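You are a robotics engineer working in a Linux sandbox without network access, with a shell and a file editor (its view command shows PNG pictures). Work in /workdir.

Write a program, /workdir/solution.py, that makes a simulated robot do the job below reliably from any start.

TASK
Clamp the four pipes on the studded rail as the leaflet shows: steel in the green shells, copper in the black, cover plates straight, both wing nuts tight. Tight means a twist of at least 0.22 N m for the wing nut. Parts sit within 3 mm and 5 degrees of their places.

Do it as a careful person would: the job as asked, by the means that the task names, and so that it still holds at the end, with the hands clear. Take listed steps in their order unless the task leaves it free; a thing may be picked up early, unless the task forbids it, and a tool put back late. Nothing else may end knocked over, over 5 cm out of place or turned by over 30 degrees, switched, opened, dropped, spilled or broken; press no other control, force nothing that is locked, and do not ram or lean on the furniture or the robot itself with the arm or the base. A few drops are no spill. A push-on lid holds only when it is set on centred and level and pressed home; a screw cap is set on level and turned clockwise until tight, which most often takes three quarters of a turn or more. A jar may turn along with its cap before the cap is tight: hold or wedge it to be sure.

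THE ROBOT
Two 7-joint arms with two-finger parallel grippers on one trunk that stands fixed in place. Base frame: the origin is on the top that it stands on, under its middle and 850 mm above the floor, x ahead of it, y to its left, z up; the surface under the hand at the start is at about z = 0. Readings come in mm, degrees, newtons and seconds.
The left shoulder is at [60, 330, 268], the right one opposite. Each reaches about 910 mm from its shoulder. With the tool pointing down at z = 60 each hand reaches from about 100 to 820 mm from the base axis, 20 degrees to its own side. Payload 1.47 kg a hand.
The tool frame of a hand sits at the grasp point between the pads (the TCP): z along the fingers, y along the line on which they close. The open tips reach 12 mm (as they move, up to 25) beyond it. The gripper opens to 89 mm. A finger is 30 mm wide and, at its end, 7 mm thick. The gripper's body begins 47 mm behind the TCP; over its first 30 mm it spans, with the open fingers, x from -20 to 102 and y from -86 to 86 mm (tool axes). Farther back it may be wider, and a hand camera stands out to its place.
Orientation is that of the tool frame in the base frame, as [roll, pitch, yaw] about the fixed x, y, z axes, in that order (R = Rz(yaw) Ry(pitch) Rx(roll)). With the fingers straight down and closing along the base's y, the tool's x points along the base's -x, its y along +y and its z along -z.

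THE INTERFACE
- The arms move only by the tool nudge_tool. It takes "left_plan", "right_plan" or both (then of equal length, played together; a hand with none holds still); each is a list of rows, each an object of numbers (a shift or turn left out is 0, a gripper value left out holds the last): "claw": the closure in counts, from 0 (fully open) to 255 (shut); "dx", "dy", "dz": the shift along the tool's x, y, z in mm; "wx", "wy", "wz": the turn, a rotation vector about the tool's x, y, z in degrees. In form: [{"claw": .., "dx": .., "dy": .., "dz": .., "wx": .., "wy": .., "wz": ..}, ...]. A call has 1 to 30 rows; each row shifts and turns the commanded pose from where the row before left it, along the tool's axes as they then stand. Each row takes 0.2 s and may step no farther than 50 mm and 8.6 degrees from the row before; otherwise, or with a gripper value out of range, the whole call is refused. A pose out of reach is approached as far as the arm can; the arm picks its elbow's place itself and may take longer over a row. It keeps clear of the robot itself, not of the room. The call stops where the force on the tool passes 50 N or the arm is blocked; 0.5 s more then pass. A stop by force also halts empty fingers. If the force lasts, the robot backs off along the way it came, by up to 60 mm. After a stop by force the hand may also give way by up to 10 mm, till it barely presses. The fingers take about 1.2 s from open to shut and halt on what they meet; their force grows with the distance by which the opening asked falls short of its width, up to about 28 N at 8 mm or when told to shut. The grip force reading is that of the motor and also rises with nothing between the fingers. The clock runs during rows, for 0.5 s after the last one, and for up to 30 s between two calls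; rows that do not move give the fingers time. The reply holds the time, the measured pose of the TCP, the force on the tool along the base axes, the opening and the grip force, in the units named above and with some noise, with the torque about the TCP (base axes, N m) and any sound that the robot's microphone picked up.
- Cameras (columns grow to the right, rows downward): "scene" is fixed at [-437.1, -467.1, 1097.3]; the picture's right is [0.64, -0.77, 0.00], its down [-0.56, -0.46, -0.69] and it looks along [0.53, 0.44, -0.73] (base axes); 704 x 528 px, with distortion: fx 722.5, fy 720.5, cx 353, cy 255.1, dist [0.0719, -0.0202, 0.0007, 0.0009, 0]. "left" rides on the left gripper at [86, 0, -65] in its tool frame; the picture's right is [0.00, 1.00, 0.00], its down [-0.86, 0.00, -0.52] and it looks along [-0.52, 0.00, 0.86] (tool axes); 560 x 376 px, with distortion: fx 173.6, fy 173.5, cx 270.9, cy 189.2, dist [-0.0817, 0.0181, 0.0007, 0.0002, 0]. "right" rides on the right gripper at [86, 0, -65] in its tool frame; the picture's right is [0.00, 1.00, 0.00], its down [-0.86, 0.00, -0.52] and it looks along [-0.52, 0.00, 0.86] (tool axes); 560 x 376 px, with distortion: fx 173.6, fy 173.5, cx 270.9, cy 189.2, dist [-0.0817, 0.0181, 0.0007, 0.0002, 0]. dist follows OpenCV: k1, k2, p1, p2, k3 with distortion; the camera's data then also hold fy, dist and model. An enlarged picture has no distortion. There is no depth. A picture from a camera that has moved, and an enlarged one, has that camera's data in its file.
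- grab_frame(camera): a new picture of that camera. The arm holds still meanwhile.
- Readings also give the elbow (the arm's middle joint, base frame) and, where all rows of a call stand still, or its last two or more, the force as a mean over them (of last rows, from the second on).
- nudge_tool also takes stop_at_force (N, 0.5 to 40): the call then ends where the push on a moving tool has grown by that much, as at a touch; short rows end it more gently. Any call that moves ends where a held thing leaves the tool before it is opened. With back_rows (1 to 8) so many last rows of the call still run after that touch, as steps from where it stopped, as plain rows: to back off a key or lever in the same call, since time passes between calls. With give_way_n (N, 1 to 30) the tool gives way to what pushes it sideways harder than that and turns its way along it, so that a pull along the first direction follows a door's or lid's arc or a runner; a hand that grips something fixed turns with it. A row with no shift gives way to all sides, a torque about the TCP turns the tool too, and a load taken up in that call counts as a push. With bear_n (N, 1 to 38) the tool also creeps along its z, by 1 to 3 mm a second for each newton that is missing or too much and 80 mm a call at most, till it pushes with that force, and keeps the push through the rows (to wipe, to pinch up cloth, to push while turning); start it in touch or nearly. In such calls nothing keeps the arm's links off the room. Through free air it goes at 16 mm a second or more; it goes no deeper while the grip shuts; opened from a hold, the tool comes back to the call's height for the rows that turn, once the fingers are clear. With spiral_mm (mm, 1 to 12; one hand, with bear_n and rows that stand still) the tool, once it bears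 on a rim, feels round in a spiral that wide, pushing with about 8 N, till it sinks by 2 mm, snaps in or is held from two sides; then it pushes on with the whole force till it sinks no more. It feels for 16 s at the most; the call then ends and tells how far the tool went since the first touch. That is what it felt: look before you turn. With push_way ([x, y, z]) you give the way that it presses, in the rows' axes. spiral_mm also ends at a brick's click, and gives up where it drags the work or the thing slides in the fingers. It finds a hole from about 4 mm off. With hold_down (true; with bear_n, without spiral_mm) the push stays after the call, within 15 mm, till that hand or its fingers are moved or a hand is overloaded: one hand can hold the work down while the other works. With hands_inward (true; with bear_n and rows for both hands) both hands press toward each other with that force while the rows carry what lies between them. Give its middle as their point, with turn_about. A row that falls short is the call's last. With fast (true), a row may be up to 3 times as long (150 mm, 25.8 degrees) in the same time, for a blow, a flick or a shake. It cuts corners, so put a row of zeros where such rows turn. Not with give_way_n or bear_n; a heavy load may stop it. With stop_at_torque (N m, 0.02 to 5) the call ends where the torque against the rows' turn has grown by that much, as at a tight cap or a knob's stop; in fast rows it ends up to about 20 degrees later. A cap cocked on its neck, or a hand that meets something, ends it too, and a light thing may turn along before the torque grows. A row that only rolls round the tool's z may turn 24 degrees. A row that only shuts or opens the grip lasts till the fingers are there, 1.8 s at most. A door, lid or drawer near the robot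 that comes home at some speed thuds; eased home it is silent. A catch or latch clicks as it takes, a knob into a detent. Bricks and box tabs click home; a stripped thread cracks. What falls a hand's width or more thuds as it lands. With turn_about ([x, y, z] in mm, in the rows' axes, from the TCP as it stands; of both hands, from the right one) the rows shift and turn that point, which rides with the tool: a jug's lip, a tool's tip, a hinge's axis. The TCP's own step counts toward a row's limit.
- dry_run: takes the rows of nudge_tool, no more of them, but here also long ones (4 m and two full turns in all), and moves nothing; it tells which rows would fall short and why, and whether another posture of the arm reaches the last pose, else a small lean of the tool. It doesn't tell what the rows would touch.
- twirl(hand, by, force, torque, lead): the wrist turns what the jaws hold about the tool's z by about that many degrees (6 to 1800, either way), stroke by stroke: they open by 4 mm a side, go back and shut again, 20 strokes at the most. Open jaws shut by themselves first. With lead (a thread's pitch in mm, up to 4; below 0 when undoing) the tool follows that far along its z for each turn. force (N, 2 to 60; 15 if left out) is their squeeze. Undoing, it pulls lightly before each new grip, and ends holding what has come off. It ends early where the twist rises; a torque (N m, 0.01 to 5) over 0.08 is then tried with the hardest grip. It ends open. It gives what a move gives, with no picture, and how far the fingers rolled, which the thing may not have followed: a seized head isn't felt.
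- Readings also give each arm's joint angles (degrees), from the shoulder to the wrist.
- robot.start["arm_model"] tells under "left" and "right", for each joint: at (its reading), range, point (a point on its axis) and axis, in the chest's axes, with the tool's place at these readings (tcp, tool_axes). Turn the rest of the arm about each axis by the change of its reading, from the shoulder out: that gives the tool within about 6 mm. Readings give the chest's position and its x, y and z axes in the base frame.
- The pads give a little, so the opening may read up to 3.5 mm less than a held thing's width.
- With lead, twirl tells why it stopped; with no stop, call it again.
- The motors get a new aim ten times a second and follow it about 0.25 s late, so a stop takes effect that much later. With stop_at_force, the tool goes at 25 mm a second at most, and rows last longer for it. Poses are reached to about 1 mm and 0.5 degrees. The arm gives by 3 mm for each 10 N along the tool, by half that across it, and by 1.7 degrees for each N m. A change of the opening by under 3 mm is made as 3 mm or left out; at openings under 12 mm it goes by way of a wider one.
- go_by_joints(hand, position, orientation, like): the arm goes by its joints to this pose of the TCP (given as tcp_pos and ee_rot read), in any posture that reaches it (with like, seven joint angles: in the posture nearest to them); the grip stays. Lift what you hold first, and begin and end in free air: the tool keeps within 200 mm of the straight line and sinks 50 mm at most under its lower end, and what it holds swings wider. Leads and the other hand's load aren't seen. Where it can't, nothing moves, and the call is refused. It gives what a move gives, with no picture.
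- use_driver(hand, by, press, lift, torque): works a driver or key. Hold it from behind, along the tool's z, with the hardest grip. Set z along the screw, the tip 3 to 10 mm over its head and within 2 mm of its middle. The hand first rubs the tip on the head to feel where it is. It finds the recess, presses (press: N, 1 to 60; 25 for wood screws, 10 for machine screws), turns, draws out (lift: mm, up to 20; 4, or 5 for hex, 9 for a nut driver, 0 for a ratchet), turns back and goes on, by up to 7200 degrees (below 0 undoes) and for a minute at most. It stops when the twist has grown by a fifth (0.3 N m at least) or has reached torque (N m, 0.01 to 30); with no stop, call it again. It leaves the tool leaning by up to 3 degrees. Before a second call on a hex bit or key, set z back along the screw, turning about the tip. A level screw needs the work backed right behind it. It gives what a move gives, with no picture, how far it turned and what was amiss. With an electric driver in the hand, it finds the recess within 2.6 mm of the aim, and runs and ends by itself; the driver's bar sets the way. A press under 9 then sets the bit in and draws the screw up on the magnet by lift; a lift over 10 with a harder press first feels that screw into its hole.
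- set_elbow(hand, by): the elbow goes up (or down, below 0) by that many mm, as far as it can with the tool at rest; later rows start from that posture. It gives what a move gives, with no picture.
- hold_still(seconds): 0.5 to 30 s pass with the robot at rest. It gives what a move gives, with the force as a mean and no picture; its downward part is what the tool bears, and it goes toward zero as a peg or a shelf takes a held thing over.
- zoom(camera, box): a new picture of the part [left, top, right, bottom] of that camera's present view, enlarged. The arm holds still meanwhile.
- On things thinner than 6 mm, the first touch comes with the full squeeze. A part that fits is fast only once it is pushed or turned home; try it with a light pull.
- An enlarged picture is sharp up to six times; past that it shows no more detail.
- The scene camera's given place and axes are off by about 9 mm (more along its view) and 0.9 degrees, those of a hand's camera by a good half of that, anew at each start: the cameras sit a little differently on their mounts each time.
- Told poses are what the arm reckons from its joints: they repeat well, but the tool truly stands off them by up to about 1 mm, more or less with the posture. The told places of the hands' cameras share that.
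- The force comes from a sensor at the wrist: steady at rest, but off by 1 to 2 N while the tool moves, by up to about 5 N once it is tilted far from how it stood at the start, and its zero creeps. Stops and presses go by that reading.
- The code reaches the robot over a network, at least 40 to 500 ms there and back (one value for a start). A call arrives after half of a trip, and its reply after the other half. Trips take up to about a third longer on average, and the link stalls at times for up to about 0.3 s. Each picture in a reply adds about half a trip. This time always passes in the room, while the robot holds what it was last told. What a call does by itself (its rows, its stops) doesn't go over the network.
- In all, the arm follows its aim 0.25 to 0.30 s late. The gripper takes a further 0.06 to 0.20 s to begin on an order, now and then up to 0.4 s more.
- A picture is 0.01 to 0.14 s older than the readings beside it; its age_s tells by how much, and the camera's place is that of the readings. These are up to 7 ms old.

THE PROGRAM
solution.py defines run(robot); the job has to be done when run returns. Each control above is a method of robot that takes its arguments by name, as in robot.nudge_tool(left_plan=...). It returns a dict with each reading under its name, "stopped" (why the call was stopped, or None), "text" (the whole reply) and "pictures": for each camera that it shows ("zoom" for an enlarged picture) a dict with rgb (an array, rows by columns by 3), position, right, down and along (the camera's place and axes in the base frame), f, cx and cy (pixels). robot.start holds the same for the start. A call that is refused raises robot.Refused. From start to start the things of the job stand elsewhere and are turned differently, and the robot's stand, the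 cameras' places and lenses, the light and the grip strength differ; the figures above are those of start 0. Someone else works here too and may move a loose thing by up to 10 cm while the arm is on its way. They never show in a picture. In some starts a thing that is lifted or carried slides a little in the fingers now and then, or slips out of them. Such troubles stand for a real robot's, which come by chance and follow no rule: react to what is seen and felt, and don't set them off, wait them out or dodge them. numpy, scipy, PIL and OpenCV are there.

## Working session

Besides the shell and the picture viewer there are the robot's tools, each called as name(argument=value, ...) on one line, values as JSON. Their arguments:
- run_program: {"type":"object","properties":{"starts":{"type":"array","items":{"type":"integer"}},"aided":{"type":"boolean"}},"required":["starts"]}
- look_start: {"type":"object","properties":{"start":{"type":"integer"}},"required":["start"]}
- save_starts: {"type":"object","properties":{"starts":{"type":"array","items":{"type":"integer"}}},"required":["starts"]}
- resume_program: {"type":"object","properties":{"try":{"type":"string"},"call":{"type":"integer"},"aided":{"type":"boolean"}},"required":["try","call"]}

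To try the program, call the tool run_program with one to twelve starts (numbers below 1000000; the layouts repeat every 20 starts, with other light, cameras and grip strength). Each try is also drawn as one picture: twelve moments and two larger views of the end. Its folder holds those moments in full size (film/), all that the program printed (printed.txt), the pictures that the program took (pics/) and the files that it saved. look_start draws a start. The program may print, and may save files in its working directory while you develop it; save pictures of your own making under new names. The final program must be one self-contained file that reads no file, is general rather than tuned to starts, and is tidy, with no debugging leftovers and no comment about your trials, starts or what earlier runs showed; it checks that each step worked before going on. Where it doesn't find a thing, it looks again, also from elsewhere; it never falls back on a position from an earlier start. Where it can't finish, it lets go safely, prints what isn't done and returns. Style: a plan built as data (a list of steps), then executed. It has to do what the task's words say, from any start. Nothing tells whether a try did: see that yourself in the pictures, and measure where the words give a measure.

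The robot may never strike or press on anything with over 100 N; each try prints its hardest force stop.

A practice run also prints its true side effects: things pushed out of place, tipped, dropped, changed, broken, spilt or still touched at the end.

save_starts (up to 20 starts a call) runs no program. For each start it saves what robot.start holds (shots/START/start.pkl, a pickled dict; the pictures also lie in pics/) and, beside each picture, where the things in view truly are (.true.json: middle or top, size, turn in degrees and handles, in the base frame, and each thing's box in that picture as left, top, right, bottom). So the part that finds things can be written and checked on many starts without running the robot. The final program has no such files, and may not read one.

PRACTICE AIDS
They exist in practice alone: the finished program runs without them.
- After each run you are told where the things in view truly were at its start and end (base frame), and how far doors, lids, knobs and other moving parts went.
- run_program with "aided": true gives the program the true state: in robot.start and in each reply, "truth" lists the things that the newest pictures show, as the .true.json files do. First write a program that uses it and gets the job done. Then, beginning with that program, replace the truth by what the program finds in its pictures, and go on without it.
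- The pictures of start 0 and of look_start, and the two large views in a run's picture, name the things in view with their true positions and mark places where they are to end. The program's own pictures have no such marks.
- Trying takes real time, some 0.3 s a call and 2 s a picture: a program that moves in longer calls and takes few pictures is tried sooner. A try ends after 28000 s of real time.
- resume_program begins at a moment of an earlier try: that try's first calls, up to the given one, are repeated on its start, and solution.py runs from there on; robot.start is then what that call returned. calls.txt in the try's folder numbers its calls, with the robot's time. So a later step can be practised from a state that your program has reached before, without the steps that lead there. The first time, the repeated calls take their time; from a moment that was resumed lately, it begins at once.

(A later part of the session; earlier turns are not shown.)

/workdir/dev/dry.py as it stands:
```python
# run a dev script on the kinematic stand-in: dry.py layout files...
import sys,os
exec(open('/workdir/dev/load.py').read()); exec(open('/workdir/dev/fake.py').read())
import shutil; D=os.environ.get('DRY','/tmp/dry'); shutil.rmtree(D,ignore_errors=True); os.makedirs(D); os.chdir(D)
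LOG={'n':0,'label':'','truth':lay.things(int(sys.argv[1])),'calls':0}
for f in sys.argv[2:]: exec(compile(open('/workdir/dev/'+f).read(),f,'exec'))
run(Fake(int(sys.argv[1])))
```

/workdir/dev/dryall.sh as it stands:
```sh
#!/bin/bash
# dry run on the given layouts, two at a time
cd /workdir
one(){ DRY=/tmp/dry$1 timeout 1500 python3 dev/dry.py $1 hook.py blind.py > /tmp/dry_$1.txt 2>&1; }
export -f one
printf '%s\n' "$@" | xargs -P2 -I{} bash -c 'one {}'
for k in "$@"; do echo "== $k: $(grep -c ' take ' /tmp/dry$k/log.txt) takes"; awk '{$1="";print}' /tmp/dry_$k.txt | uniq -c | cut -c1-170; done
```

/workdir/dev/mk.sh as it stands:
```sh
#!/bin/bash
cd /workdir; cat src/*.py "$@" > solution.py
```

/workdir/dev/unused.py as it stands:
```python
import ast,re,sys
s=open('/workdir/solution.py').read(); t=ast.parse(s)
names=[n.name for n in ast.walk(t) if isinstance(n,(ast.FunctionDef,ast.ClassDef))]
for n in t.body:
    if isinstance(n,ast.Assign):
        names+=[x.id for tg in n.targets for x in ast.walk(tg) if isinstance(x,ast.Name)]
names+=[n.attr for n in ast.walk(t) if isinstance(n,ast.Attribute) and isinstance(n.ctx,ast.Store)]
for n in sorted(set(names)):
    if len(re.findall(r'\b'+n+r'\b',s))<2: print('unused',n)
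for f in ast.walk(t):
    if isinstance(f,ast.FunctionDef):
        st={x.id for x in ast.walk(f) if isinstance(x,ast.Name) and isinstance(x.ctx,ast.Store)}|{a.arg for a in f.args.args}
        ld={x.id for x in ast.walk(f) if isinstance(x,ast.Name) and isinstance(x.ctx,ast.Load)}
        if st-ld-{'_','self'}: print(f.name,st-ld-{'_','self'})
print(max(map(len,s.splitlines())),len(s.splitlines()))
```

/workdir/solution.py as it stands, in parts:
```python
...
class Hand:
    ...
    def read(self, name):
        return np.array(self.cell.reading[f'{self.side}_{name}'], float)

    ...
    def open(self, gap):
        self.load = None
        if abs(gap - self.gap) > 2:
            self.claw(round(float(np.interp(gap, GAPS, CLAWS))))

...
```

```bash
cd /workdir; for r in runs/0{4,5}*start{209,129,149,169,118,138,178,127,147,207,67,107}; do [ -f $r/log.txt ] && { echo == $r; grep -E " (rake|take) .*wing|raked to|^##.*(wing|Stopped)" $r/log.txt | cut -c1-150; }; done 2>/dev/null | head -120
```

```text
== runs/048_start209
  raked to [142.9 379.4  35.8]
  raked to [175.6 376.7  33.5]
  raked to [125.6 301.5  32.6]
  raked to [ 17.6 328.5  36.5]
  raked to [-55.6 330.6  30.6]
== runs/040_start149
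 take 354 wing nut [ 279.2 -332.9   20. ] right stage w 40.8 o 57 at [ 0.  -7.3 -3.5] lean 0 -> 0 goal [ -60.9 -204.7   20. ] tip 90
 take 382 wing nut [  31.5 -244.8   20. ] right stage w 40.8 o 57 at [-0.  -7.3 11.5] lean 0 -> 64 goal [  28.7 -310.1   24.9] tip 26
## 702 call 393 wing nut tight on the left stud: the wing nut slipped out of the fingers
 take 499 wing nut [ -60.2 -204.3   20. ] right stage w 40.8 o 57 at [ 0.  -7.3  4.5] lean 0 -> 64 goal [ -16.1 -249.9   24.9] tip 26
 take 614 wing nut [ -13.4 -252.3   22.5] left FINAL w 3.8 o 20 at [0.  0.  0.8] lean 0 -> 0 goal [  0.3  62.5 196.3] tip 0
## 1206 call 699 Done: wing nut tight on the left stud
## 1326 call 799 wing nut tight on the right stud: no wing nut is to be found
## 1456 call 899 wing nut tight on the right stud: no wing nut is to be found
## 1593 call 998 wing nut tight on the right stud: no wing nut is to be found
## 1728 call 1098 wing nut tight on the right stud: no wing nut is to be found
## 1728 call 1098 Stopped: no wing nut is to be found. Not done: wing nut tight on the right stud.
== runs/041_start169
 take 348 wing nut [ 280.1 -332.7   20. ] right stage w 40.8 o 57 at [ 0.  -7.3 -3.5] lean 0 -> 0 goal [ -59.7 -205.1   20. ] tip 90
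 take 378 wing nut [  32.7 -244.6   20. ] right stage w 40.8 o 57 at [-0.  -7.3 11.5] lean 0 -> 64 goal [ -44.6 -325.1   24.9] tip 26
## 623 call 397 wing nut tight on the left stud: the wing nut slipped out of the fingers
 take 400 wing nut [ 267.5 -390.7   20. ] right stage w 40.8 o 49 at [ 0.   3.7 -7. ] lean 45 -> 19 goal [  30.4 -310.    24.9] tip 26
 take 417 wing nut [  33.2 -309.5   22.5] left FINAL w 3.8 o 20 at [0.  0.  0.8] lean 0 -> 0 goal [ -0.1  62.5 196.3] tip 0
## 668 call 423 wing nut tight on the left stud: the wing nut is not where it was
 take 429 wing nut [ -32.3 -276.6   22.5] left FINAL w 3.8 o 20 at [0.  0.  0.8] lean 0 -> 0 goal [ -0.1  62.5 196.3] tip 0
## 840 call 513 Done: wing nut tight on the left stud
 take 513 wing nut [ -59.9 -204.9   20. ] left stage w 40.8 o 57 at [-0.  -7.3 11.5] lean 0 -> 64 goal [ -14.7 -250.    24.9] tip 26
 take 531 wing nut [ -18.1 -250.6   22.5] left FINAL w 3.8 o 20 at [0.  0.  0.8] lean 0 -> 0 goal [  0.1 -62.5 196.3] tip 0
## 1049 call 620 Done: wing nut tight on the right stud
== runs/041_start178
 take 323 wing nut [ 124.3 -421.6   20. ] right stage w 40.8 o 57 at [-0.  -7.3 11.5] lean 0 -> 64 goal [  30.9 -384.9   24.9] tip 26
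 take 343 wing nut [  36.8 -384.8   22.5] left FINAL w 3.8 o 20 at [0.  0.  0.8] lean 0 -> 0 goal [ -0.2  62.5 196.3] tip 0
## 703 call 429 Done: wing nut tight on the left stud
 rake 429 wing nut [ 246.9 -248.    20. ] right by [-15. -58.  -0.] tool z [ 0.59  0.48 -0.65] y [-0.21 -0.69 -0.7 ] end [ 244.4 -220.1   23.5] [ 0.59
  raked to [ 252.8 -286.9   19. ]
 take 444 wing nut [ 252.8 -286.9   19. ] right stage w 10.5 o 26 at [10.7  6.4 -5.2] lean 33 -> 15 goal [ -14.4 -250.    20. ] tip 90
 take 463 wing nut [ -16.3 -252.1   20. ] right stage w 40.8 o 57 at [-0.  -7.3 11.5] lean 0 -> 64 goal [  30.9 -384.9   24.9] tip 26
 take 491 wing nut [  35.8 -383.2   22.5] left FINAL w 3.8 o 20 at [0.  0.  0.8] lean 0 -> 0 goal [  0.1 -62.5 196.3] tip 0
## 971 call 577 Done: wing nut tight on the right stud
== runs/040_start147
 take 326 wing nut [  32.6 -263.4   20. ] right stage w 40.8 o 57 at [-0.  -7.3 11.5] lean 0 -> 64 goal [ -46.2 -324.8   24.9] tip 26
 take 343 wing nut [ -41.6 -330.1   22.5] left FINAL w 3.8 o 20 at [0.  0.  0.8] lean 0 -> 0 goal [  0.2  62.5 196.3] tip 0
## 800 call 428 Done: wing nut tight on the left stud
 take 428 wing nut [ 219.1 -226.4   20. ] right stage w 40.8 o 57 at [ 0.   8.7 11. ] lean 60 -> 60 goal [  28.8 -310.1   20. ] tip 90
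 take 446 wing nut [  30.5 -308.7   20. ] right stage w 40.8 o 57 at [-0.  -7.3 11.5] lean 0 -> 64 goal [ -16.  -249.9   24.9] tip 26
 take 471 wing nut [ -15.1 -251.9   22.5] left FINAL w 3.8 o 20 at [0.  0.  0.8] lean 0 -> 0 goal [ -0.3 -62.5 196.3] tip 0
## 1056 call 557 Done: wing nut tight on the right stud
== runs/050_start209
  raked to [ 87.8 378.6  26.6]
== runs/053_start209
 take 308 wing nut [ 279.7 -332.4   20. ] right stage w 40.8 o 57 at [ 0.  -7.3  3.5] lean 0 -> 0 goal [ -59.3 -205.2   20. ] tip 90
 take 326 wing nut [  31.8 -245.7   20. ] right stage w 40.8 o 57 at [-0.  -7.3 11.5] lean 0 -> 64 goal [  31.3 -384.9   24.9] tip 26
 take 344 wing nut [  34.  -385.8   22.5] left FINAL w 3.8 o 20 at [0.  0.  0.8] lean 0 -> 0 goal [ -0.2  62.5 196.3] tip 0
## 740 call 429 Done: wing nut tight on the left stud
 take 429 wing nut [ -58.5 -204.7   20. ] left stage w 40.8 o 57 at [ 0.  -7.3  4.5] lean 0 -> 64 goal [  31.3 -384.9   24.9] tip 26
 take 447 wing nut [  29.2 -383.2   22.5] left FINAL w 3.8 o 20 at [0.  0.  0.8] lean 0 -> 0 goal [  0.2 -62.5 196.3] tip 0
## 939 call 531 Done: wing nut tight on the right stud
```

```bash
cd /workdir; python3 dev/unused.py; bash dev/dryall.sh 16 2 2>&1 | tail -20; cp -r src bak/src_055; bash dev/mk.sh; python3 -c "import ast;ast.parse(open('solution.py').read())"; grep -c "development hooks" solution.py; wc -l solution.py
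```

```text
unused __post_init__
unused run
screw_on {'place', 'cell'}
140 2284
== 16: 22 takes
      1  rake black shell [ -8. -29. 0.] PIPE
      1  rake black shell [ -0. -120. 0.] PIPE
      1  rake black shell [ -31. -116. 0.]
== 2: 20 takes
0
2305 solution.py
```

run_program(starts=[236,242,224,225,226,227,228,229,230,231,232,233], aided=false)

```text
start 236: the program ran to its end; ended at 1419 s after 733 calls; force stops 0; side effects: none; picture: runs/055_start236/film.png
truly, at the start (base frame, mm): green clamp shell middle [270.0, -13.0, 21.0], turned -40.0 degrees; green clamp shell middle [190.0, -100.0, 21.0], turned -90.0 degrees; green clamp shell middle [190.0, -170.0, 21.0], turned -90.0 degrees; green clamp shell middle [190.0, -240.0, 21.0], turned -90.0 degrees; steel pipe middle [290.0, 395.0, 32.0], turned 0.0 degrees; steel pipe middle [290.0, 451.0, 32.0], turned 0.0 degrees; black clamp shell middle [315.0, 115.0, 19.0], turned -1.0 degrees; black clamp shell middle [477.0, -226.0, 19.0], turned -37.0 degrees; black clamp shell middle [291.0, -170.0, 19.0], turned -90.0 degrees; black clamp shell middle [291.0, -240.0, 19.0], turned -90.0 degrees; copper pipe middle [290.0, 504.0, 29.0], turned 0.0 degrees; copper pipe middle [290.0, 554.0, 29.0], turned 0.0 degrees; cover plate middle [390.0, -115.0, 24.0], turned -90.0 degrees; cover plate middle [390.0, -180.0, 24.0], turned -90.0 degrees; wing nut middle [298.0, -282.0, 9.0], turned -166.0 degrees; wing nut middle [517.0, -91.0, 20.0], turned -117.0 degrees
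truly, at the end (base frame, mm): green clamp shell middle [234.0, 88.0, 125.0], turned 90.0 degrees; green clamp shell middle [235.0, 212.0, 125.0], turned -90.0 degrees; green clamp shell middle [234.0, 88.0, 143.0], turned -90.0 degrees; green clamp shell middle [235.0, 213.0, 143.0], turned -90.0 degrees; steel pipe middle [259.0, 150.0, 134.0], turned -90.0 degrees; steel pipe middle [211.0, 151.0, 134.0], turned -90.0 degrees; black clamp shell middle [235.0, 88.0, 159.0], turned 90.0 degrees; black clamp shell middle [235.0, 212.0, 159.0], turned -90.0 degrees; black clamp shell middle [235.0, 88.0, 174.0], turned -90.0 degrees; black clamp shell middle [235.0, 213.0, 174.0], turned -90.0 degrees; copper pipe middle [255.0, 149.0, 166.0], turned -90.0 degrees; copper pipe middle [215.0, 150.0, 166.0], turned -90.0 degrees; cover plate middle [235.0, 212.0, 183.0], turned 90.0 degrees; cover plate middle [235.0, 88.0, 183.0], turned -90.0 degrees; wing nut middle [235.0, 212.0, 196.0], turned -46.0 degrees; wing nut middle [235.0, 88.0, 196.0], turned -42.0 degrees
Done: board, rail and parts found
Done: green shell, grooves up, on the left stud
green shell, grooves up, on the right stud: the fingers did not get hold of the green shell
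green shell, grooves up, on the right stud: the green shell is not where it was
Done: green shell, grooves up, on the right stud
Done: far steel pipe
Done: near steel pipe
Done: green shell, grooves down, on the left stud
Done: green shell, grooves down, on the right stud
Done: black shell, grooves up, on the left stud
Done: black shell, grooves up, on the right stud
Done: parts drawn out of tight places
Done: far copper pipe
Done: near copper pipe
Done: black shell, grooves down, on the left stud
Done: black shell, grooves down, on the right stud
cover plate on the left stud: the cover plate slipped out of the fingers
Done: cover plate on the left stud
Done: cover plate on the right stud
Done: wing nut tight on the left stud
wing nut tight on the right stud: the wing nut slipped out of the fingers
wing nut tight on the right stud: the wing nut slipped out of the fingers
Done: wing nut tight on the right stud

start 242: the program ran to its end; ended at 1240 s after 723 calls; force stops 0; side effects: none; picture: runs/055_start242/film.png
truly, at the start (base frame, mm): green clamp shell middle [109.0, 222.0, 17.0], turned -91.0 degrees; green clamp shell middle [244.0, 90.0, 21.0], turned -63.0 degrees; green clamp shell middle [190.0, -70.0, 21.0], turned -90.0 degrees; green clamp shell middle [190.0, -140.0, 21.0], turned -90.0 degrees; steel pipe middle [290.0, 495.0, 32.0], turned 0.0 degrees; steel pipe middle [290.0, 551.0, 32.0], turned 0.0 degrees; black clamp shell middle [114.0, 64.0, 15.0], turned -92.0 degrees; black clamp shell middle [143.0, 120.0, 19.0], turned -93.0 degrees; black clamp shell middle [291.0, -70.0, 19.0], turned -90.0 degrees; black clamp shell middle [291.0, -140.0, 19.0], turned -90.0 degrees; copper pipe middle [290.0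, 604.0, 29.0], turned 0.0 degrees; copper pipe middle [290.0, 654.0, 29.0], turned 0.0 degrees; cover plate middle [390.0, -15.0, 24.0], turned -90.0 degrees; cover plate middle [390.0, -80.0, 24.0], turned -90.0 degrees; wing nut middle [465.0, -185.0, 10.0], turned 100.0 degrees; wing nut middle [488.0, -51.0, 20.0], turned 3.0 degrees
truly, at the end (base frame, mm): green clamp shell middle [235.0, 188.0, 125.0], turned -90.0 degrees; green clamp shell middle [235.0, 313.0, 125.0], turned 90.0 degrees; green clamp shell middle [235.0, 188.0, 143.0], turned -90.0 degrees; green clamp shell middle [235.0, 313.0, 143.0], turned -90.0 degrees; steel pipe middle [259.0, 250.0, 134.0], turned -90.0 degrees; steel pipe middle [211.0, 251.0, 134.0], turned -90.0 degrees; black clamp shell middle [234.0, 312.0, 159.0], turned -90.0 degrees; black clamp shell middle [235.0, 188.0, 159.0], turned -90.0 degrees; black clamp shell middle [235.0, 189.0, 174.0], turned -90.0 degrees; black clamp shell middle [234.0, 312.0, 174.0], turned -90.0 degrees; copper pipe middle [255.0, 249.0, 166.0], turned -90.0 degrees; copper pipe middle [215.0, 250.0, 166.0], turned -90.0 degrees; cover plate middle [235.0, 189.0, 183.0], turned 90.0 degrees; cover plate middle [235.0, 313.0, 183.0], turned -90.0 degrees; wing nut middle [235.0, 188.0, 196.0], turned -135.0 degrees; wing nut middle [235.0, 312.0, 196.0], turned 1.0 degrees
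Done: board, rail and parts found
green shell, grooves up, on the left stud: the green shell slipped out of the fingers
green shell, grooves up, on the left stud: the fingers did not get hold of the green shell
Done: green shell, grooves up, on the left stud
Done: green shell, grooves up, on the right stud
far steel pipe: the steel pipe slipped out of the fingers
Done: far steel pipe
Done: near steel pipe
green shell, grooves down, on the left stud: the green shell slipped out of the fingers
Done: green shell, grooves down, on the left stud
Done: green shell, grooves down, on the right stud
Done: black shell, grooves up, on the left stud
Done: black shell, grooves up, on the right stud
Done: parts drawn out of tight places
Done: far copper pipe
Done: near copper pipe
Done: black shell, grooves down, on the left stud
Done: black shell, grooves down, on the right stud
Done: cover plate on the left stud
Done: cover plate on the right stud
wing nut tight on the left stud: the wing nut slipped out of the fingers
wing nut tight on the left stud: the wing nut slipped out of the fingers
wing nut tight on the left stud: the wing nut slipped out of the fingers
wing nut tight on the left stud: the wing nut slipped out of the fingers
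Done: wing nut tight on the left stud
Done: wing nut tight on the right stud

start 224: the program ran to its end; ended at 1132 s after 555 calls; force stops 0; side effects: none; picture: runs/055_start224/film.png
truly, at the start (base frame, mm): green clamp shell middle [106.0, 7.0, 9.0], turned -1.0 degrees; green clamp shell middle [204.0, -58.0, 21.0], turned -153.0 degrees; green clamp shell middle [190.0, -170.0, 21.0], turned -90.0 degrees; green clamp shell middle [190.0, -240.0, 21.0], turned -90.0 degrees; steel pipe middle [290.0, 395.0, 32.0], turned 0.0 degrees; steel pipe middle [290.0, 451.0, 32.0], turned 0.0 degrees; black clamp shell middle [292.0, -8.0, 19.0], turned -168.0 degrees; black clamp shell middle [291.0, -100.0, 19.0], turned -90.0 degrees; black clamp shell middle [291.0, -170.0, 19.0], turned -90.0 degrees; black clamp shell middle [291.0, -240.0, 19.0], turned -90.0 degrees; copper pipe middle [290.0, 504.0, 29.0], turned 0.0 degrees; copper pipe middle [290.0, 554.0, 29.0], turned 0.0 degrees; cover plate middle [390.0, -115.0, 24.0], turned -90.0 degrees; cover plate middle [390.0, -180.0, 24.0], turned -90.0 degrees; wing nut middle [494.0, -271.0, 20.0], turned -20.0 degrees; wing nut middle [388.0, -230.0, 20.0], turned 17.0 degrees
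truly, at the end (base frame, mm): green clamp shell middle [234.0, 88.0, 125.0], turned -90.0 degrees; green clamp shell middle [234.0, 213.0, 125.0], turned 90.0 degrees; green clamp shell middle [234.0, 88.0, 143.0], turned -90.0 degrees; green clamp shell middle [234.0, 213.0, 143.0], turned -90.0 degrees; steel pipe middle [258.0, 150.0, 134.0], turned -90.0 degrees; steel pipe middle [210.0, 150.0, 134.0], turned -90.0 degrees; black clamp shell middle [235.0, 88.0, 159.0], turned -90.0 degrees; black clamp shell middle [235.0, 213.0, 159.0], turned -90.0 degrees; black clamp shell middle [235.0, 88.0, 174.0], turned -90.0 degrees; black clamp shell middle [235.0, 212.0, 174.0], turned -90.0 degrees; copper pipe middle [255.0, 149.0, 166.0], turned -90.0 degrees; copper pipe middle [215.0, 150.0, 166.0], turned -90.0 degrees; cover plate middle [235.0, 88.0, 183.0], turned 89.0 degrees; cover plate middle [235.0, 213.0, 183.0], turned -90.0 degrees; wing nut middle [234.0, 88.0, 196.0], turned -44.0 degrees; wing nut middle [235.0, 212.0, 196.0], turned -85.0 degrees
Done: board, rail and parts found
Done: green shell, grooves up, on the left stud
Done: green shell, grooves up, on the right stud
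Done: far steel pipe
Done: near steel pipe
Done: green shell, grooves down, on the left stud
Done: green shell, grooves down, on the right stud
Done: black shell, grooves up, on the left stud
Done: black shell, grooves up, on the right stud
Done: parts drawn out of tight places
Done: far copper pipe
Done: near copper pipe
Done: black shell, grooves down, on the left stud
Done: black shell, grooves down, on the right stud
Done: cover plate on the left stud
Done: cover plate on the right stud
Done: wing nut tight on the left stud
Done: wing nut tight on the right stud

start 225: the program ran to its end; ended at 1023 s after 569 calls; force stops 0; side effects: none; picture: runs/055_start225/film.png
truly, at the start (base frame, mm): green clamp shell middle [175.0, 171.0, 20.0], turned -112.0 degrees; green clamp shell middle [240.0, -150.0, 21.0], turned -90.0 degrees; green clamp shell middle [240.0, -220.0, 21.0], turned -90.0 degrees; green clamp shell middle [240.0, -290.0, 21.0], turned -90.0 degrees; steel pipe middle [340.0, 345.0, 32.0], turned 0.0 degrees; steel pipe middle [340.0, 401.0, 32.0], turned 0.0 degrees; black clamp shell middle [200.0, 17.0, 19.0], turned -13.0 degrees; black clamp shell middle [312.0, -63.0, 19.0], turned -159.0 degrees; black clamp shell middle [341.0, -220.0, 19.0], turned -90.0 degrees; black clamp shell middle [341.0, -290.0, 19.0], turned -90.0 degrees; copper pipe middle [340.0, 454.0, 29.0], turned 0.0 degrees; copper pipe middle [340.0, 504.0, 29.0], turned 0.0 degrees; cover plate middle [440.0, -165.0, 24.0], turned -90.0 degrees; cover plate middle [440.0, -230.0, 24.0], turned -90.0 degrees; wing nut middle [471.0, -289.0, 20.0], turned -175.0 degrees; wing nut middle [530.0, -139.0, 20.0], turned -33.0 degrees
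truly, at the end (base frame, mm): green clamp shell middle [285.0, 38.0, 125.0], turned -90.0 degrees; green clamp shell middle [285.0, 162.0, 125.0], turned -90.0 degrees; green clamp shell middle [285.0, 38.0, 143.0], turned -90.0 degrees; green clamp shell middle [285.0, 162.0, 143.0], turned -90.0 degrees; steel pipe middle [309.0, 100.0, 134.0], turned -90.0 degrees; steel pipe middle [261.0, 101.0, 134.0], turned -90.0 degrees; black clamp shell middle [285.0, 38.0, 159.0], turned 90.0 degrees; black clamp shell middle [285.0, 163.0, 159.0], turned -90.0 degrees; black clamp shell middle [285.0, 39.0, 174.0], turned -90.0 degrees; black clamp shell middle [285.0, 163.0, 174.0], turned -90.0 degrees; copper pipe middle [305.0, 100.0, 166.0], turned -90.0 degrees; copper pipe middle [265.0, 100.0, 166.0], turned -90.0 degrees; cover plate middle [285.0, 37.0, 183.0], turned -90.0 degrees; cover plate middle [285.0, 163.0, 183.0], turned 90.0 degrees; wing nut middle [285.0, 162.0, 196.0], turned 136.0 degrees; wing nut middle [285.0, 38.0, 196.0], turned 136.0 degrees
Done: board, rail and parts found
Done: green shell, grooves up, on the left stud
Done: green shell, grooves up, on the right stud
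Done: far steel pipe
Done: near steel pipe
Done: green shell, grooves down, on the left stud
green shell, grooves down, on the right stud: the left arm finds no free way
Done: green shell, grooves down, on the right stud
Done: black shell, grooves up, on the left stud
Done: black shell, grooves up, on the right stud
Done: parts drawn out of tight places
Done: far copper pipe
Done: near copper pipe
Done: black shell, grooves down, on the left stud
Done: black shell, grooves down, on the right stud
Done: cover plate on the left stud
Done: cover plate on the right stud
Done: wing nut tight on the left stud
Done: wing nut tight on the right stud

start 226: the program ran to its end; ended at 1171 s after 596 calls; force stops 0; side effects: none; picture: runs/055_start226/film.png
truly, at the start (base frame, mm): green clamp shell middle [170.0, 237.0, 19.0], turned 108.0 degrees; green clamp shell middle [258.0, 2.0, 21.0], turned 173.0 degrees; green clamp shell middle [240.0, -120.0, 21.0], turned -90.0 degrees; green clamp shell middle [240.0, -190.0, 21.0], turned -90.0 degrees; steel pipe middle [340.0, 445.0, 32.0], turned 0.0 degrees; steel pipe middle [340.0, 501.0, 32.0], turned 0.0 degrees; black clamp shell middle [341.0, 20.0, 19.0], turned -90.0 degrees; black clamp shell middle [423.0, -233.0, 17.0], turned -55.0 degrees; black clamp shell middle [341.0, -120.0, 19.0], turned -90.0 degrees; black clamp shell middle [341.0, -190.0, 19.0], turned -90.0 degrees; copper pipe middle [340.0, 554.0, 29.0], turned 0.0 degrees; copper pipe middle [340.0, 604.0, 29.0], turned 0.0 degrees; cover plate middle [440.0, -65.0, 24.0], turned -90.0 degrees; cover plate middle [440.0, -130.0, 24.0], turned -90.0 degrees; wing nut middle [541.0, -216.0, 20.0], turned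 -61.0 degrees; wing nut middle [552.0, -156.0, 20.0], turned 152.0 degrees
truly, at the end (base frame, mm): green clamp shell middle [285.0, 138.0, 125.0], turned 90.0 degrees; green clamp shell middle [285.0, 262.0, 125.0], turned -90.0 degrees; green clamp shell middle [285.0, 138.0, 143.0], turned -90.0 degrees; green clamp shell middle [285.0, 262.0, 143.0], turned -90.0 degrees; steel pipe middle [309.0, 200.0, 134.0], turned -90.0 degrees; steel pipe middle [261.0, 200.0, 134.0], turned -90.0 degrees; black clamp shell middle [284.0, 137.0, 159.0], turned -90.0 degrees; black clamp shell middle [285.0, 262.0, 159.0], turned 90.0 degrees; black clamp shell middle [284.0, 138.0, 174.0], turned -90.0 degrees; black clamp shell middle [285.0, 262.0, 174.0], turned -90.0 degrees; copper pipe middle [304.0, 199.0, 166.0], turned -90.0 degrees; copper pipe middle [264.0, 200.0, 166.0], turned -90.0 degrees; cover plate middle [284.0, 137.0, 183.0], turned -90.0 degrees; cover plate middle [285.0, 262.0, 183.0], turned -90.0 degrees; wing nut middle [285.0, 262.0, 196.0], turned 92.0 degrees; wing nut middle [285.0, 138.0, 196.0], turned 87.0 degrees
Done: board, rail and parts found
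Done: green shell, grooves up, on the left stud
Done: green shell, grooves up, on the right stud
Done: far steel pipe
Done: near steel pipe
Done: green shell, grooves down, on the left stud
green shell, grooves down, on the right stud: the fingers did not get hold of the green shell
green shell, grooves down, on the right stud: the green shell is not where it was
Done: green shell, grooves down, on the right stud
Done: black shell, grooves up, on the left stud
Done: black shell, grooves up, on the right stud
Done: parts drawn out of tight places
Done: far copper pipe
Done: near copper pipe
Done: black shell, grooves down, on the left stud
Done: black shell, grooves down, on the right stud
cover plate on the left stud: the cover plate slipped out of the fingers
Done: cover plate on the left stud
Done: cover plate on the right stud
Done: wing nut tight on the left stud
Done: wing nut tight on the right stud

start 227: the program ran to its end; ended at 1045 s after 577 calls; force stops 0; side effects: none; picture: runs/055_start227/film.png
truly, at the start (base frame, mm): green clamp shell middle [169.0, -104.0, 18.0], turned -47.0 degrees; green clamp shell middle [240.0, -200.0, 21.0], turned -90.0 degrees; green clamp shell middle [240.0, -270.0, 21.0], turned -90.0 degrees; green clamp shell middle [240.0, -340.0, 21.0], turned -90.0 degrees; steel pipe middle [340.0, 295.0, 32.0], turned 0.0 degrees; steel pipe middle [340.0, 351.0, 32.0], turned 0.0 degrees; black clamp shell middle [546.0, -245.0, 19.0], turned 18.0 degrees; black clamp shell middle [171.0, 40.0, 17.0], turned -77.0 degrees; black clamp shell middle [341.0, -270.0, 19.0], turned -90.0 degrees; black clamp shell middle [341.0, -340.0, 19.0], turned -90.0 degrees; copper pipe middle [340.0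, 404.0, 29.0], turned 0.0 degrees; copper pipe middle [340.0, 454.0, 29.0], turned 0.0 degrees; cover plate middle [440.0, -215.0, 24.0], turned -90.0 degrees; cover plate middle [440.0, -280.0, 24.0], turned -90.0 degrees; wing nut middle [318.0, -214.0, 20.0], turned 49.0 degrees; wing nut middle [504.0, -176.0, 20.0], turned 178.0 degrees
truly, at the end (base frame, mm): green clamp shell middle [285.0, -12.0, 125.0], turned -90.0 degrees; green clamp shell middle [285.0, 113.0, 125.0], turned 90.0 degrees; green clamp shell middle [285.0, -12.0, 143.0], turned -90.0 degrees; green clamp shell middle [285.0, 113.0, 143.0], turned -90.0 degrees; steel pipe middle [309.0, 52.0, 134.0], turned -90.0 degrees; steel pipe middle [261.0, 50.0, 134.0], turned -90.0 degrees; black clamp shell middle [285.0, 113.0, 159.0], turned -90.0 degrees; black clamp shell middle [284.0, -12.0, 159.0], turned -90.0 degrees; black clamp shell middle [284.0, -11.0, 174.0], turned -90.0 degrees; black clamp shell middle [285.0, 113.0, 174.0], turned -90.0 degrees; copper pipe middle [305.0, 50.0, 166.0], turned -90.0 degrees; copper pipe middle [265.0, 50.0, 166.0], turned -90.0 degrees; cover plate middle [284.0, -12.0, 183.0], turned 90.0 degrees; cover plate middle [285.0, 113.0, 183.0], turned 90.0 degrees; wing nut middle [285.0, 112.0, 196.0], turned -44.0 degrees; wing nut middle [285.0, -12.0, 196.0], turned 135.0 degrees
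Done: board, rail and parts found
Done: green shell, grooves up, on the left stud
Done: green shell, grooves up, on the right stud
Done: far steel pipe
Done: near steel pipe
Done: green shell, grooves down, on the left stud
green shell, grooves down, on the right stud: the fingers did not get hold of the green shell
green shell, grooves down, on the right stud: the green shell is not where it was
Done: green shell, grooves down, on the right stud
Done: black shell, grooves up, on the left stud
Done: black shell, grooves up, on the right stud
Done: parts drawn out of tight places
Done: far copper pipe
Done: near copper pipe
Done: black shell, grooves down, on the left stud
Done: black shell, grooves down, on the right stud
Done: cover plate on the left stud
Done: cover plate on the right stud
Done: wing nut tight on the left stud
Done: wing nut tight on the right stud

start 228: the program ran to its end; ended at 1002 s after 559 calls; force stops 0; side effects: none; picture: runs/055_start228/film.png
truly, at the start (base frame, mm): green clamp shell middle [113.0, -157.0, 9.0], turned -179.0 degrees; green clamp shell middle [190.0, 0.0, 21.0], turned -90.0 degrees; green clamp shell middle [190.0, -70.0, 21.0], turned -90.0 degrees; green clamp shell middle [190.0, -140.0, 21.0], turned -90.0 degrees; steel pipe middle [290.0, 495.0, 32.0], turned 0.0 degrees; steel pipe middle [290.0, 551.0, 32.0], turned 0.0 degrees; black clamp shell middle [260.0, 75.0, 19.0], turned 77.0 degrees; black clamp shell middle [146.0, 86.0, 19.0], turned -102.0 degrees; black clamp shell middle [291.0, -70.0, 19.0], turned -90.0 degrees; black clamp shell middle [291.0, -140.0, 19.0], turned -90.0 degrees; copper pipe middle [290.0, 604.0, 29.0], turned 0.0 degrees; copper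 pipe middle [290.0, 654.0, 29.0], turned 0.0 degrees; cover plate middle [390.0, -15.0, 24.0], turned -90.0 degrees; cover plate middle [390.0, -80.0, 24.0], turned -90.0 degrees; wing nut middle [475.0, -146.0, 20.0], turned -61.0 degrees; wing nut middle [285.0, -6.0, 20.0], turned -115.0 degrees
truly, at the end (base frame, mm): green clamp shell middle [235.0, 313.0, 125.0], turned -90.0 degrees; green clamp shell middle [235.0, 188.0, 125.0], turned 90.0 degrees; green clamp shell middle [235.0, 188.0, 143.0], turned -90.0 degrees; green clamp shell middle [235.0, 312.0, 143.0], turned -90.0 degrees; steel pipe middle [259.0, 246.0, 134.0], turned -90.0 degrees; steel pipe middle [211.0, 251.0, 134.0], turned -90.0 degrees; black clamp shell middle [235.0, 312.0, 159.0], turned -90.0 degrees; black clamp shell middle [235.0, 188.0, 159.0], turned -90.0 degrees; black clamp shell middle [235.0, 188.0, 174.0], turned -90.0 degrees; black clamp shell middle [235.0, 312.0, 174.0], turned -90.0 degrees; copper pipe middle [255.0, 249.0, 166.0], turned -90.0 degrees; copper pipe middle [215.0, 251.0, 166.0], turned -90.0 degrees; cover plate middle [235.0, 188.0, 183.0], turned 90.0 degrees; cover plate middle [235.0, 312.0, 183.0], turned -90.0 degrees; wing nut middle [235.0, 312.0, 196.0], turned 2.0 degrees; wing nut middle [235.0, 188.0, 196.0], turned -45.0 degrees
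Done: board, rail and parts found
Done: green shell, grooves up, on the left stud
Done: green shell, grooves up, on the right stud
Done: far steel pipe
Done: near steel pipe
Done: green shell, grooves down, on the left stud
Done: green shell, grooves down, on the right stud
Done: black shell, grooves up, on the left stud
Done: black shell, grooves up, on the right stud
Done: parts drawn out of tight places
Done: far copper pipe
Done: near copper pipe
Done: black shell, grooves down, on the left stud
Done: black shell, grooves down, on the right stud
Done: cover plate on the left stud
Done: cover plate on the right stud
Done: wing nut tight on the left stud
Done: wing nut tight on the right stud

start 229: the program ran to its end; ended at 1107 s after 553 calls; force stops 0; side effects: none; picture: runs/055_start229/film.png
truly, at the start (base frame, mm): green clamp shell middle [167.0, 2.0, 15.0], turned 0.0 degrees; green clamp shell middle [201.0, -125.0, 21.0], turned -70.0 degrees; green clamp shell middle [240.0, -220.0, 21.0], turned -90.0 degrees; green clamp shell middle [240.0, -290.0, 21.0], turned -90.0 degrees; steel pipe middle [340.0, 345.0, 32.0], turned 0.0 degrees; steel pipe middle [340.0, 401.0, 32.0], turned 0.0 degrees; black clamp shell middle [319.0, -63.0, 19.0], turned -36.0 degrees; black clamp shell middle [522.0, -139.0, 19.0], turned 58.0 degrees; black clamp shell middle [341.0, -220.0, 19.0], turned -90.0 degrees; black clamp shell middle [341.0, -290.0, 19.0], turned -90.0 degrees; copper pipe middle [340.0, 454.0, 29.0], turned 0.0 degrees; copper pipe middle [340.0, 504.0, 29.0], turned 0.0 degrees; cover plate middle [440.0, -165.0, 24.0], turned -90.0 degrees; cover plate middle [440.0, -230.0, 24.0], turned -90.0 degrees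; wing nut middle [318.0, -145.0, 20.0], turned 18.0 degrees; wing nut middle [565.0, -233.0, 20.0], turned 88.0 degrees
truly, at the end (base frame, mm): green clamp shell middle [285.0, 38.0, 125.0], turned -90.0 degrees; green clamp shell middle [285.0, 162.0, 125.0], turned 90.0 degrees; green clamp shell middle [285.0, 38.0, 143.0], turned -90.0 degrees; green clamp shell middle [285.0, 163.0, 143.0], turned -90.0 degrees; steel pipe middle [309.0, 101.0, 134.0], turned -90.0 degrees; steel pipe middle [261.0, 101.0, 134.0], turned -90.0 degrees; black clamp shell middle [285.0, 38.0, 159.0], turned -90.0 degrees; black clamp shell middle [285.0, 162.0, 159.0], turned 90.0 degrees; black clamp shell middle [285.0, 39.0, 174.0], turned -90.0 degrees; black clamp shell middle [285.0, 162.0, 174.0], turned -90.0 degrees; copper pipe middle [305.0, 100.0, 166.0], turned -90.0 degrees; copper pipe middle [265.0, 100.0, 166.0], turned -90.0 degrees; cover plate middle [284.0, 38.0, 183.0], turned 90.0 degrees; cover plate middle [284.0, 163.0, 183.0], turned -90.0 degrees; wing nut middle [285.0, 162.0, 196.0], turned 137.0 degrees; wing nut middle [285.0, 38.0, 196.0], turned 135.0 degrees
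Done: board, rail and parts found
Done: green shell, grooves up, on the left stud
Done: green shell, grooves up, on the right stud
Done: far steel pipe
Done: near steel pipe
Done: green shell, grooves down, on the left stud
Done: green shell, grooves down, on the right stud
Done: black shell, grooves up, on the left stud
Done: black shell, grooves up, on the right stud
Done: parts drawn out of tight places
Done: far copper pipe
Done: near copper pipe
Done: black shell, grooves down, on the left stud
Done: black shell, grooves down, on the right stud
Done: cover plate on the left stud
Done: cover plate on the right stud
Done: wing nut tight on the left stud
wing nut tight on the right stud: the fingers did not get hold of the wing nut
wing nut tight on the right stud: the wing nut is not where it was
Done: wing nut tight on the right stud

start 230: the program ran to its end; ended at 1179 s after 670 calls; force stops 0; side effects: none; picture: runs/055_start230/film.png
truly, at the start (base frame, mm): green clamp shell middle [228.0, -66.0, 21.0], turned -14.0 degrees; green clamp shell middle [183.0, 40.0, 21.0], turned 30.0 degrees; green clamp shell middle [240.0, -170.0, 21.0], turned -90.0 degrees; green clamp shell middle [240.0, -240.0, 21.0], turned -90.0 degrees; steel pipe middle [340.0, 395.0, 32.0], turned 0.0 degrees; steel pipe middle [340.0, 451.0, 32.0], turned 0.0 degrees; black clamp shell middle [157.0, 182.0, 7.0], turned -177.0 degrees; black clamp shell middle [406.0, -256.0, 19.0], turned 180.0 degrees; black clamp shell middle [341.0, -170.0, 19.0], turned -90.0 degrees; black clamp shell middle [341.0, -240.0, 19.0], turned -90.0 degrees; copper pipe middle [340.0, 504.0, 29.0], turned 0.0 degrees; copper pipe middle [340.0, 554.0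, 29.0], turned 0.0 degrees; cover plate middle [440.0, -115.0, 24.0], turned -90.0 degrees; cover plate middle [440.0, -180.0, 24.0], turned -90.0 degrees; wing nut middle [262.0, -289.0, 8.0], turned 47.0 degrees; wing nut middle [545.0, -204.0, 20.0], turned 143.0 degrees
truly, at the end (base frame, mm): green clamp shell middle [285.0, 211.0, 125.0], turned 90.0 degrees; green clamp shell middle [285.0, 88.0, 125.0], turned 90.0 degrees; green clamp shell middle [285.0, 87.0, 143.0], turned 90.0 degrees; green clamp shell middle [285.0, 212.0, 143.0], turned -90.0 degrees; steel pipe middle [309.0, 150.0, 134.0], turned -90.0 degrees; steel pipe middle [261.0, 150.0, 134.0], turned -90.0 degrees; black clamp shell middle [286.0, 87.0, 159.0], turned 90.0 degrees; black clamp shell middle [285.0, 212.0, 159.0], turned -90.0 degrees; black clamp shell middle [286.0, 88.0, 174.0], turned -90.0 degrees; black clamp shell middle [285.0, 212.0, 174.0], turned -90.0 degrees; copper pipe middle [306.0, 150.0, 166.0], turned -90.0 degrees; copper pipe middle [266.0, 149.0, 166.0], turned -90.0 degrees; cover plate middle [286.0, 87.0, 183.0], turned -90.0 degrees; cover plate middle [286.0, 212.0, 183.0], turned -89.0 degrees; wing nut middle [286.0, 88.0, 196.0], turned 95.0 degrees; wing nut middle [285.0, 212.0, 196.0], turned -42.0 degrees
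Done: board, rail and parts found
Done: green shell, grooves up, on the left stud
green shell, grooves up, on the right stud: the fingers did not get hold of the green shell
green shell, grooves up, on the right stud: the fingers did not get hold of the green shell
green shell, grooves up, on the right stud: the green shell did not come to its seat
green shell, grooves up, on the right stud: the fingers did not get hold of the green shell
Done: green shell, grooves up, on the right stud
Done: far steel pipe
Done: near steel pipe
Done: green shell, grooves down, on the left stud
Done: green shell, grooves down, on the right stud
Done: black shell, grooves up, on the left stud
Done: black shell, grooves up, on the right stud
Done: parts drawn out of tight places
Done: far copper pipe
Done: near copper pipe
black shell, grooves down, on the left stud: the fingers did not get hold of the black shell
black shell, grooves down, on the left stud: the black shell is not where it was
Done: black shell, grooves down, on the left stud
Done: black shell, grooves down, on the right stud
Done: cover plate on the left stud
Done: cover plate on the right stud
Done: wing nut tight on the left stud
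Done: wing nut tight on the right stud

start 231: the program ran to its end; ended at 1170 s after 573 calls; force stops 0; side effects: none; picture: runs/055_start231/film.png
truly, at the start (base frame, mm): green clamp shell middle [146.0, -23.0, 21.0], turned 143.0 degrees; green clamp shell middle [135.0, 77.0, 21.0], turned 8.0 degrees; green clamp shell middle [190.0, -170.0, 21.0], turned -90.0 degrees; green clamp shell middle [190.0, -240.0, 21.0], turned -90.0 degrees; steel pipe middle [290.0, 395.0, 32.0], turned 0.0 degrees; steel pipe middle [290.0, 451.0, 32.0], turned 0.0 degrees; black clamp shell middle [291.0, -30.0, 19.0], turned -90.0 degrees; black clamp shell middle [383.0, -270.0, 19.0], turned 16.0 degrees; black clamp shell middle [291.0, -170.0, 19.0], turned -90.0 degrees; black clamp shell middle [291.0, -240.0, 19.0], turned -90.0 degrees; copper pipe middle [290.0, 504.0, 29.0], turned 0.0 degrees; copper pipe middle [290.0, 554.0, 29.0], turned 0.0 degrees; cover plate middle [390.0, -115.0, 24.0], turned -90.0 degrees; cover plate middle [390.0, -180.0, 24.0], turned -90.0 degrees; wing nut middle [480.0, -134.0, 20.0], turned -141.0 degrees; wing nut middle [115.0, -151.0, 8.0], turned -55.0 degrees
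truly, at the end (base frame, mm): green clamp shell middle [235.0, 212.0, 125.0], turned 90.0 degrees; green clamp shell middle [235.0, 88.0, 125.0], turned 90.0 degrees; green clamp shell middle [235.0, 88.0, 143.0], turned -90.0 degrees; green clamp shell middle [235.0, 213.0, 143.0], turned -90.0 degrees; steel pipe middle [259.0, 151.0, 134.0], turned -90.0 degrees; steel pipe middle [211.0, 151.0, 134.0], turned -90.0 degrees; black clamp shell middle [236.0, 88.0, 159.0], turned -90.0 degrees; black clamp shell middle [235.0, 213.0, 159.0], turned 90.0 degrees; black clamp shell middle [235.0, 88.0, 174.0], turned -90.0 degrees; black clamp shell middle [235.0, 213.0, 174.0], turned -90.0 degrees; copper pipe middle [255.0, 150.0, 166.0], turned -90.0 degrees; copper pipe middle [215.0, 150.0, 166.0], turned -90.0 degrees; cover plate middle [235.0, 89.0, 183.0], turned 90.0 degrees; cover plate middle [236.0, 213.0, 183.0], turned -90.0 degrees; wing nut middle [235.0, 89.0, 196.0], turned -46.0 degrees; wing nut middle [235.0, 213.0, 196.0], turned 135.0 degrees
Done: board, rail and parts found
Done: green shell, grooves up, on the left stud
Done: green shell, grooves up, on the right stud
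Done: far steel pipe
Done: near steel pipe
Done: green shell, grooves down, on the left stud
Done: green shell, grooves down, on the right stud
Done: black shell, grooves up, on the left stud
Done: black shell, grooves up, on the right stud
Done: parts drawn out of tight places
Done: far copper pipe
Done: near copper pipe
Done: black shell, grooves down, on the left stud
Done: black shell, grooves down, on the right stud
Done: cover plate on the left stud
Done: cover plate on the right stud
Done: wing nut tight on the left stud
Done: wing nut tight on the right stud

start 232: the program ran to its end; ended at 1033 s after 545 calls; force stops 0; side effects: none; picture: runs/055_start232/film.png
truly, at the start (base frame, mm): green clamp shell middle [240.0, -130.0, 21.0], turned -90.0 degrees; green clamp shell middle [157.0, -230.0, 9.0], turned 177.0 degrees; green clamp shell middle [240.0, -270.0, 21.0], turned -90.0 degrees; green clamp shell middle [240.0, -340.0, 21.0], turned -90.0 degrees; steel pipe middle [340.0, 295.0, 32.0], turned 0.0 degrees; steel pipe middle [340.0, 351.0, 32.0], turned 0.0 degrees; black clamp shell middle [236.0, -196.0, 19.0], turned -87.0 degrees; black clamp shell middle [505.0, -387.0, 16.0], turned -176.0 degrees; black clamp shell middle [341.0, -270.0, 19.0], turned -90.0 degrees; black clamp shell middle [341.0, -340.0, 19.0], turned -90.0 degrees; copper pipe middle [340.0, 404.0, 29.0], turned 0.0 degrees; copper pipe middle [340.0, 454.0, 29.0], turned 0.0 degrees; cover plate middle [440.0, -215.0, 24.0], turned -90.0 degrees; cover plate middle [440.0, -280.0, 24.0], turned -90.0 degrees; wing nut middle [547.0, -236.0, 20.0], turned -99.0 degrees; wing nut middle [554.0, -318.0, 20.0], turned 116.0 degrees
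truly, at the end (base frame, mm): green clamp shell middle [285.0, -12.0, 125.0], turned -90.0 degrees; green clamp shell middle [285.0, 113.0, 125.0], turned 90.0 degrees; green clamp shell middle [285.0, -12.0, 143.0], turned -90.0 degrees; green clamp shell middle [285.0, 113.0, 143.0], turned -90.0 degrees; steel pipe middle [309.0, 51.0, 134.0], turned -90.0 degrees; steel pipe middle [261.0, 51.0, 134.0], turned -90.0 degrees; black clamp shell middle [285.0, -12.0, 159.0], turned -90.0 degrees; black clamp shell middle [285.0, 113.0, 159.0], turned -90.0 degrees; black clamp shell middle [285.0, -11.0, 174.0], turned -90.0 degrees; black clamp shell middle [285.0, 113.0, 174.0], turned -90.0 degrees; copper pipe middle [305.0, 50.0, 166.0], turned -90.0 degrees; copper pipe middle [265.0, 51.0, 166.0], turned -90.0 degrees; cover plate middle [285.0, -12.0, 183.0], turned -90.0 degrees; cover plate middle [286.0, 113.0, 183.0], turned -90.0 degrees; wing nut middle [285.0, 112.0, 196.0], turned -45.0 degrees; wing nut middle [285.0, -12.0, 196.0], turned 135.0 degrees
Done: board, rail and parts found
Done: green shell, grooves up, on the left stud
Done: green shell, grooves up, on the right stud
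Done: far steel pipe
Done: near steel pipe
Done: green shell, grooves down, on the left stud
Done: green shell, grooves down, on the right stud
Done: black shell, grooves up, on the left stud
Done: black shell, grooves up, on the right stud
Done: parts drawn out of tight places
Done: far copper pipe
Done: near copper pipe
Done: black shell, grooves down, on the left stud
Done: black shell, grooves down, on the right stud
Done: cover plate on the left stud
Done: cover plate on the right stud
Done: wing nut tight on the left stud
Done: wing nut tight on the right stud

start 233: the program ran to its end; ended at 971 s after 554 calls; force stops 0; side effects: none; picture: runs/055_start233/film.png
truly, at the start (base frame, mm): green clamp shell middle [278.0, -32.0, 21.0], turned 85.0 degrees; green clamp shell middle [240.0, -150.0, 21.0], turned -90.0 degrees; green clamp shell middle [240.0, -220.0, 21.0], turned -90.0 degrees; green clamp shell middle [240.0, -290.0, 21.0], turned -90.0 degrees; steel pipe middle [340.0, 345.0, 32.0], turned 0.0 degrees; steel pipe middle [340.0, 401.0, 32.0], turned 0.0 degrees; black clamp shell middle [341.0, -80.0, 19.0], turned -90.0 degrees; black clamp shell middle [550.0, -154.0, 19.0], turned 11.0 degrees; black clamp shell middle [341.0, -220.0, 19.0], turned -90.0 degrees; black clamp shell middle [341.0, -290.0, 19.0], turned -90.0 degrees; copper pipe middle [340.0, 454.0, 29.0], turned 0.0 degrees; copper pipe middle [340.0, 504.0, 29.0], turned 0.0 degrees; cover plate middle [440.0, -165.0, 24.0], turned -90.0 degrees; cover plate middle [440.0, -230.0, 24.0], turned -90.0 degrees; wing nut middle [541.0, -294.0, 20.0], turned -117.0 degrees; wing nut middle [471.0, -345.0, 7.0], turned 44.0 degrees
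truly, at the end (base frame, mm): green clamp shell middle [284.0, 38.0, 125.0], turned 90.0 degrees; green clamp shell middle [285.0, 163.0, 125.0], turned 90.0 degrees; green clamp shell middle [284.0, 38.0, 143.0], turned -90.0 degrees; green clamp shell middle [285.0, 163.0, 143.0], turned -90.0 degrees; steel pipe middle [309.0, 100.0, 134.0], turned -90.0 degrees; steel pipe middle [261.0, 100.0, 134.0], turned -90.0 degrees; black clamp shell middle [285.0, 163.0, 159.0], turned -90.0 degrees; black clamp shell middle [285.0, 38.0, 159.0], turned 90.0 degrees; black clamp shell middle [285.0, 39.0, 174.0], turned -90.0 degrees; black clamp shell middle [285.0, 163.0, 174.0], turned -90.0 degrees; copper pipe middle [305.0, 99.0, 166.0], turned -90.0 degrees; copper pipe middle [265.0, 100.0, 166.0], turned -90.0 degrees; cover plate middle [284.0, 38.0, 183.0], turned 89.0 degrees; cover plate middle [285.0, 163.0, 183.0], turned -90.0 degrees; wing nut middle [285.0, 162.0, 196.0], turned -45.0 degrees; wing nut middle [284.0, 38.0, 196.0], turned -40.0 degrees
Done: board, rail and parts found
Done: green shell, grooves up, on the left stud
Done: green shell, grooves up, on the right stud
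Done: far steel pipe
Done: near steel pipe
Done: green shell, grooves down, on the left stud
Done: green shell, grooves down, on the right stud
Done: black shell, grooves up, on the left stud
Done: black shell, grooves up, on the right stud
Done: parts drawn out of tight places
Done: far copper pipe
Done: near copper pipe
Done: black shell, grooves down, on the left stud
Done: black shell, grooves down, on the right stud
Done: cover plate on the left stud
Done: cover plate on the right stud
Done: wing nut tight on the left stud
Done: wing nut tight on the right stud
```

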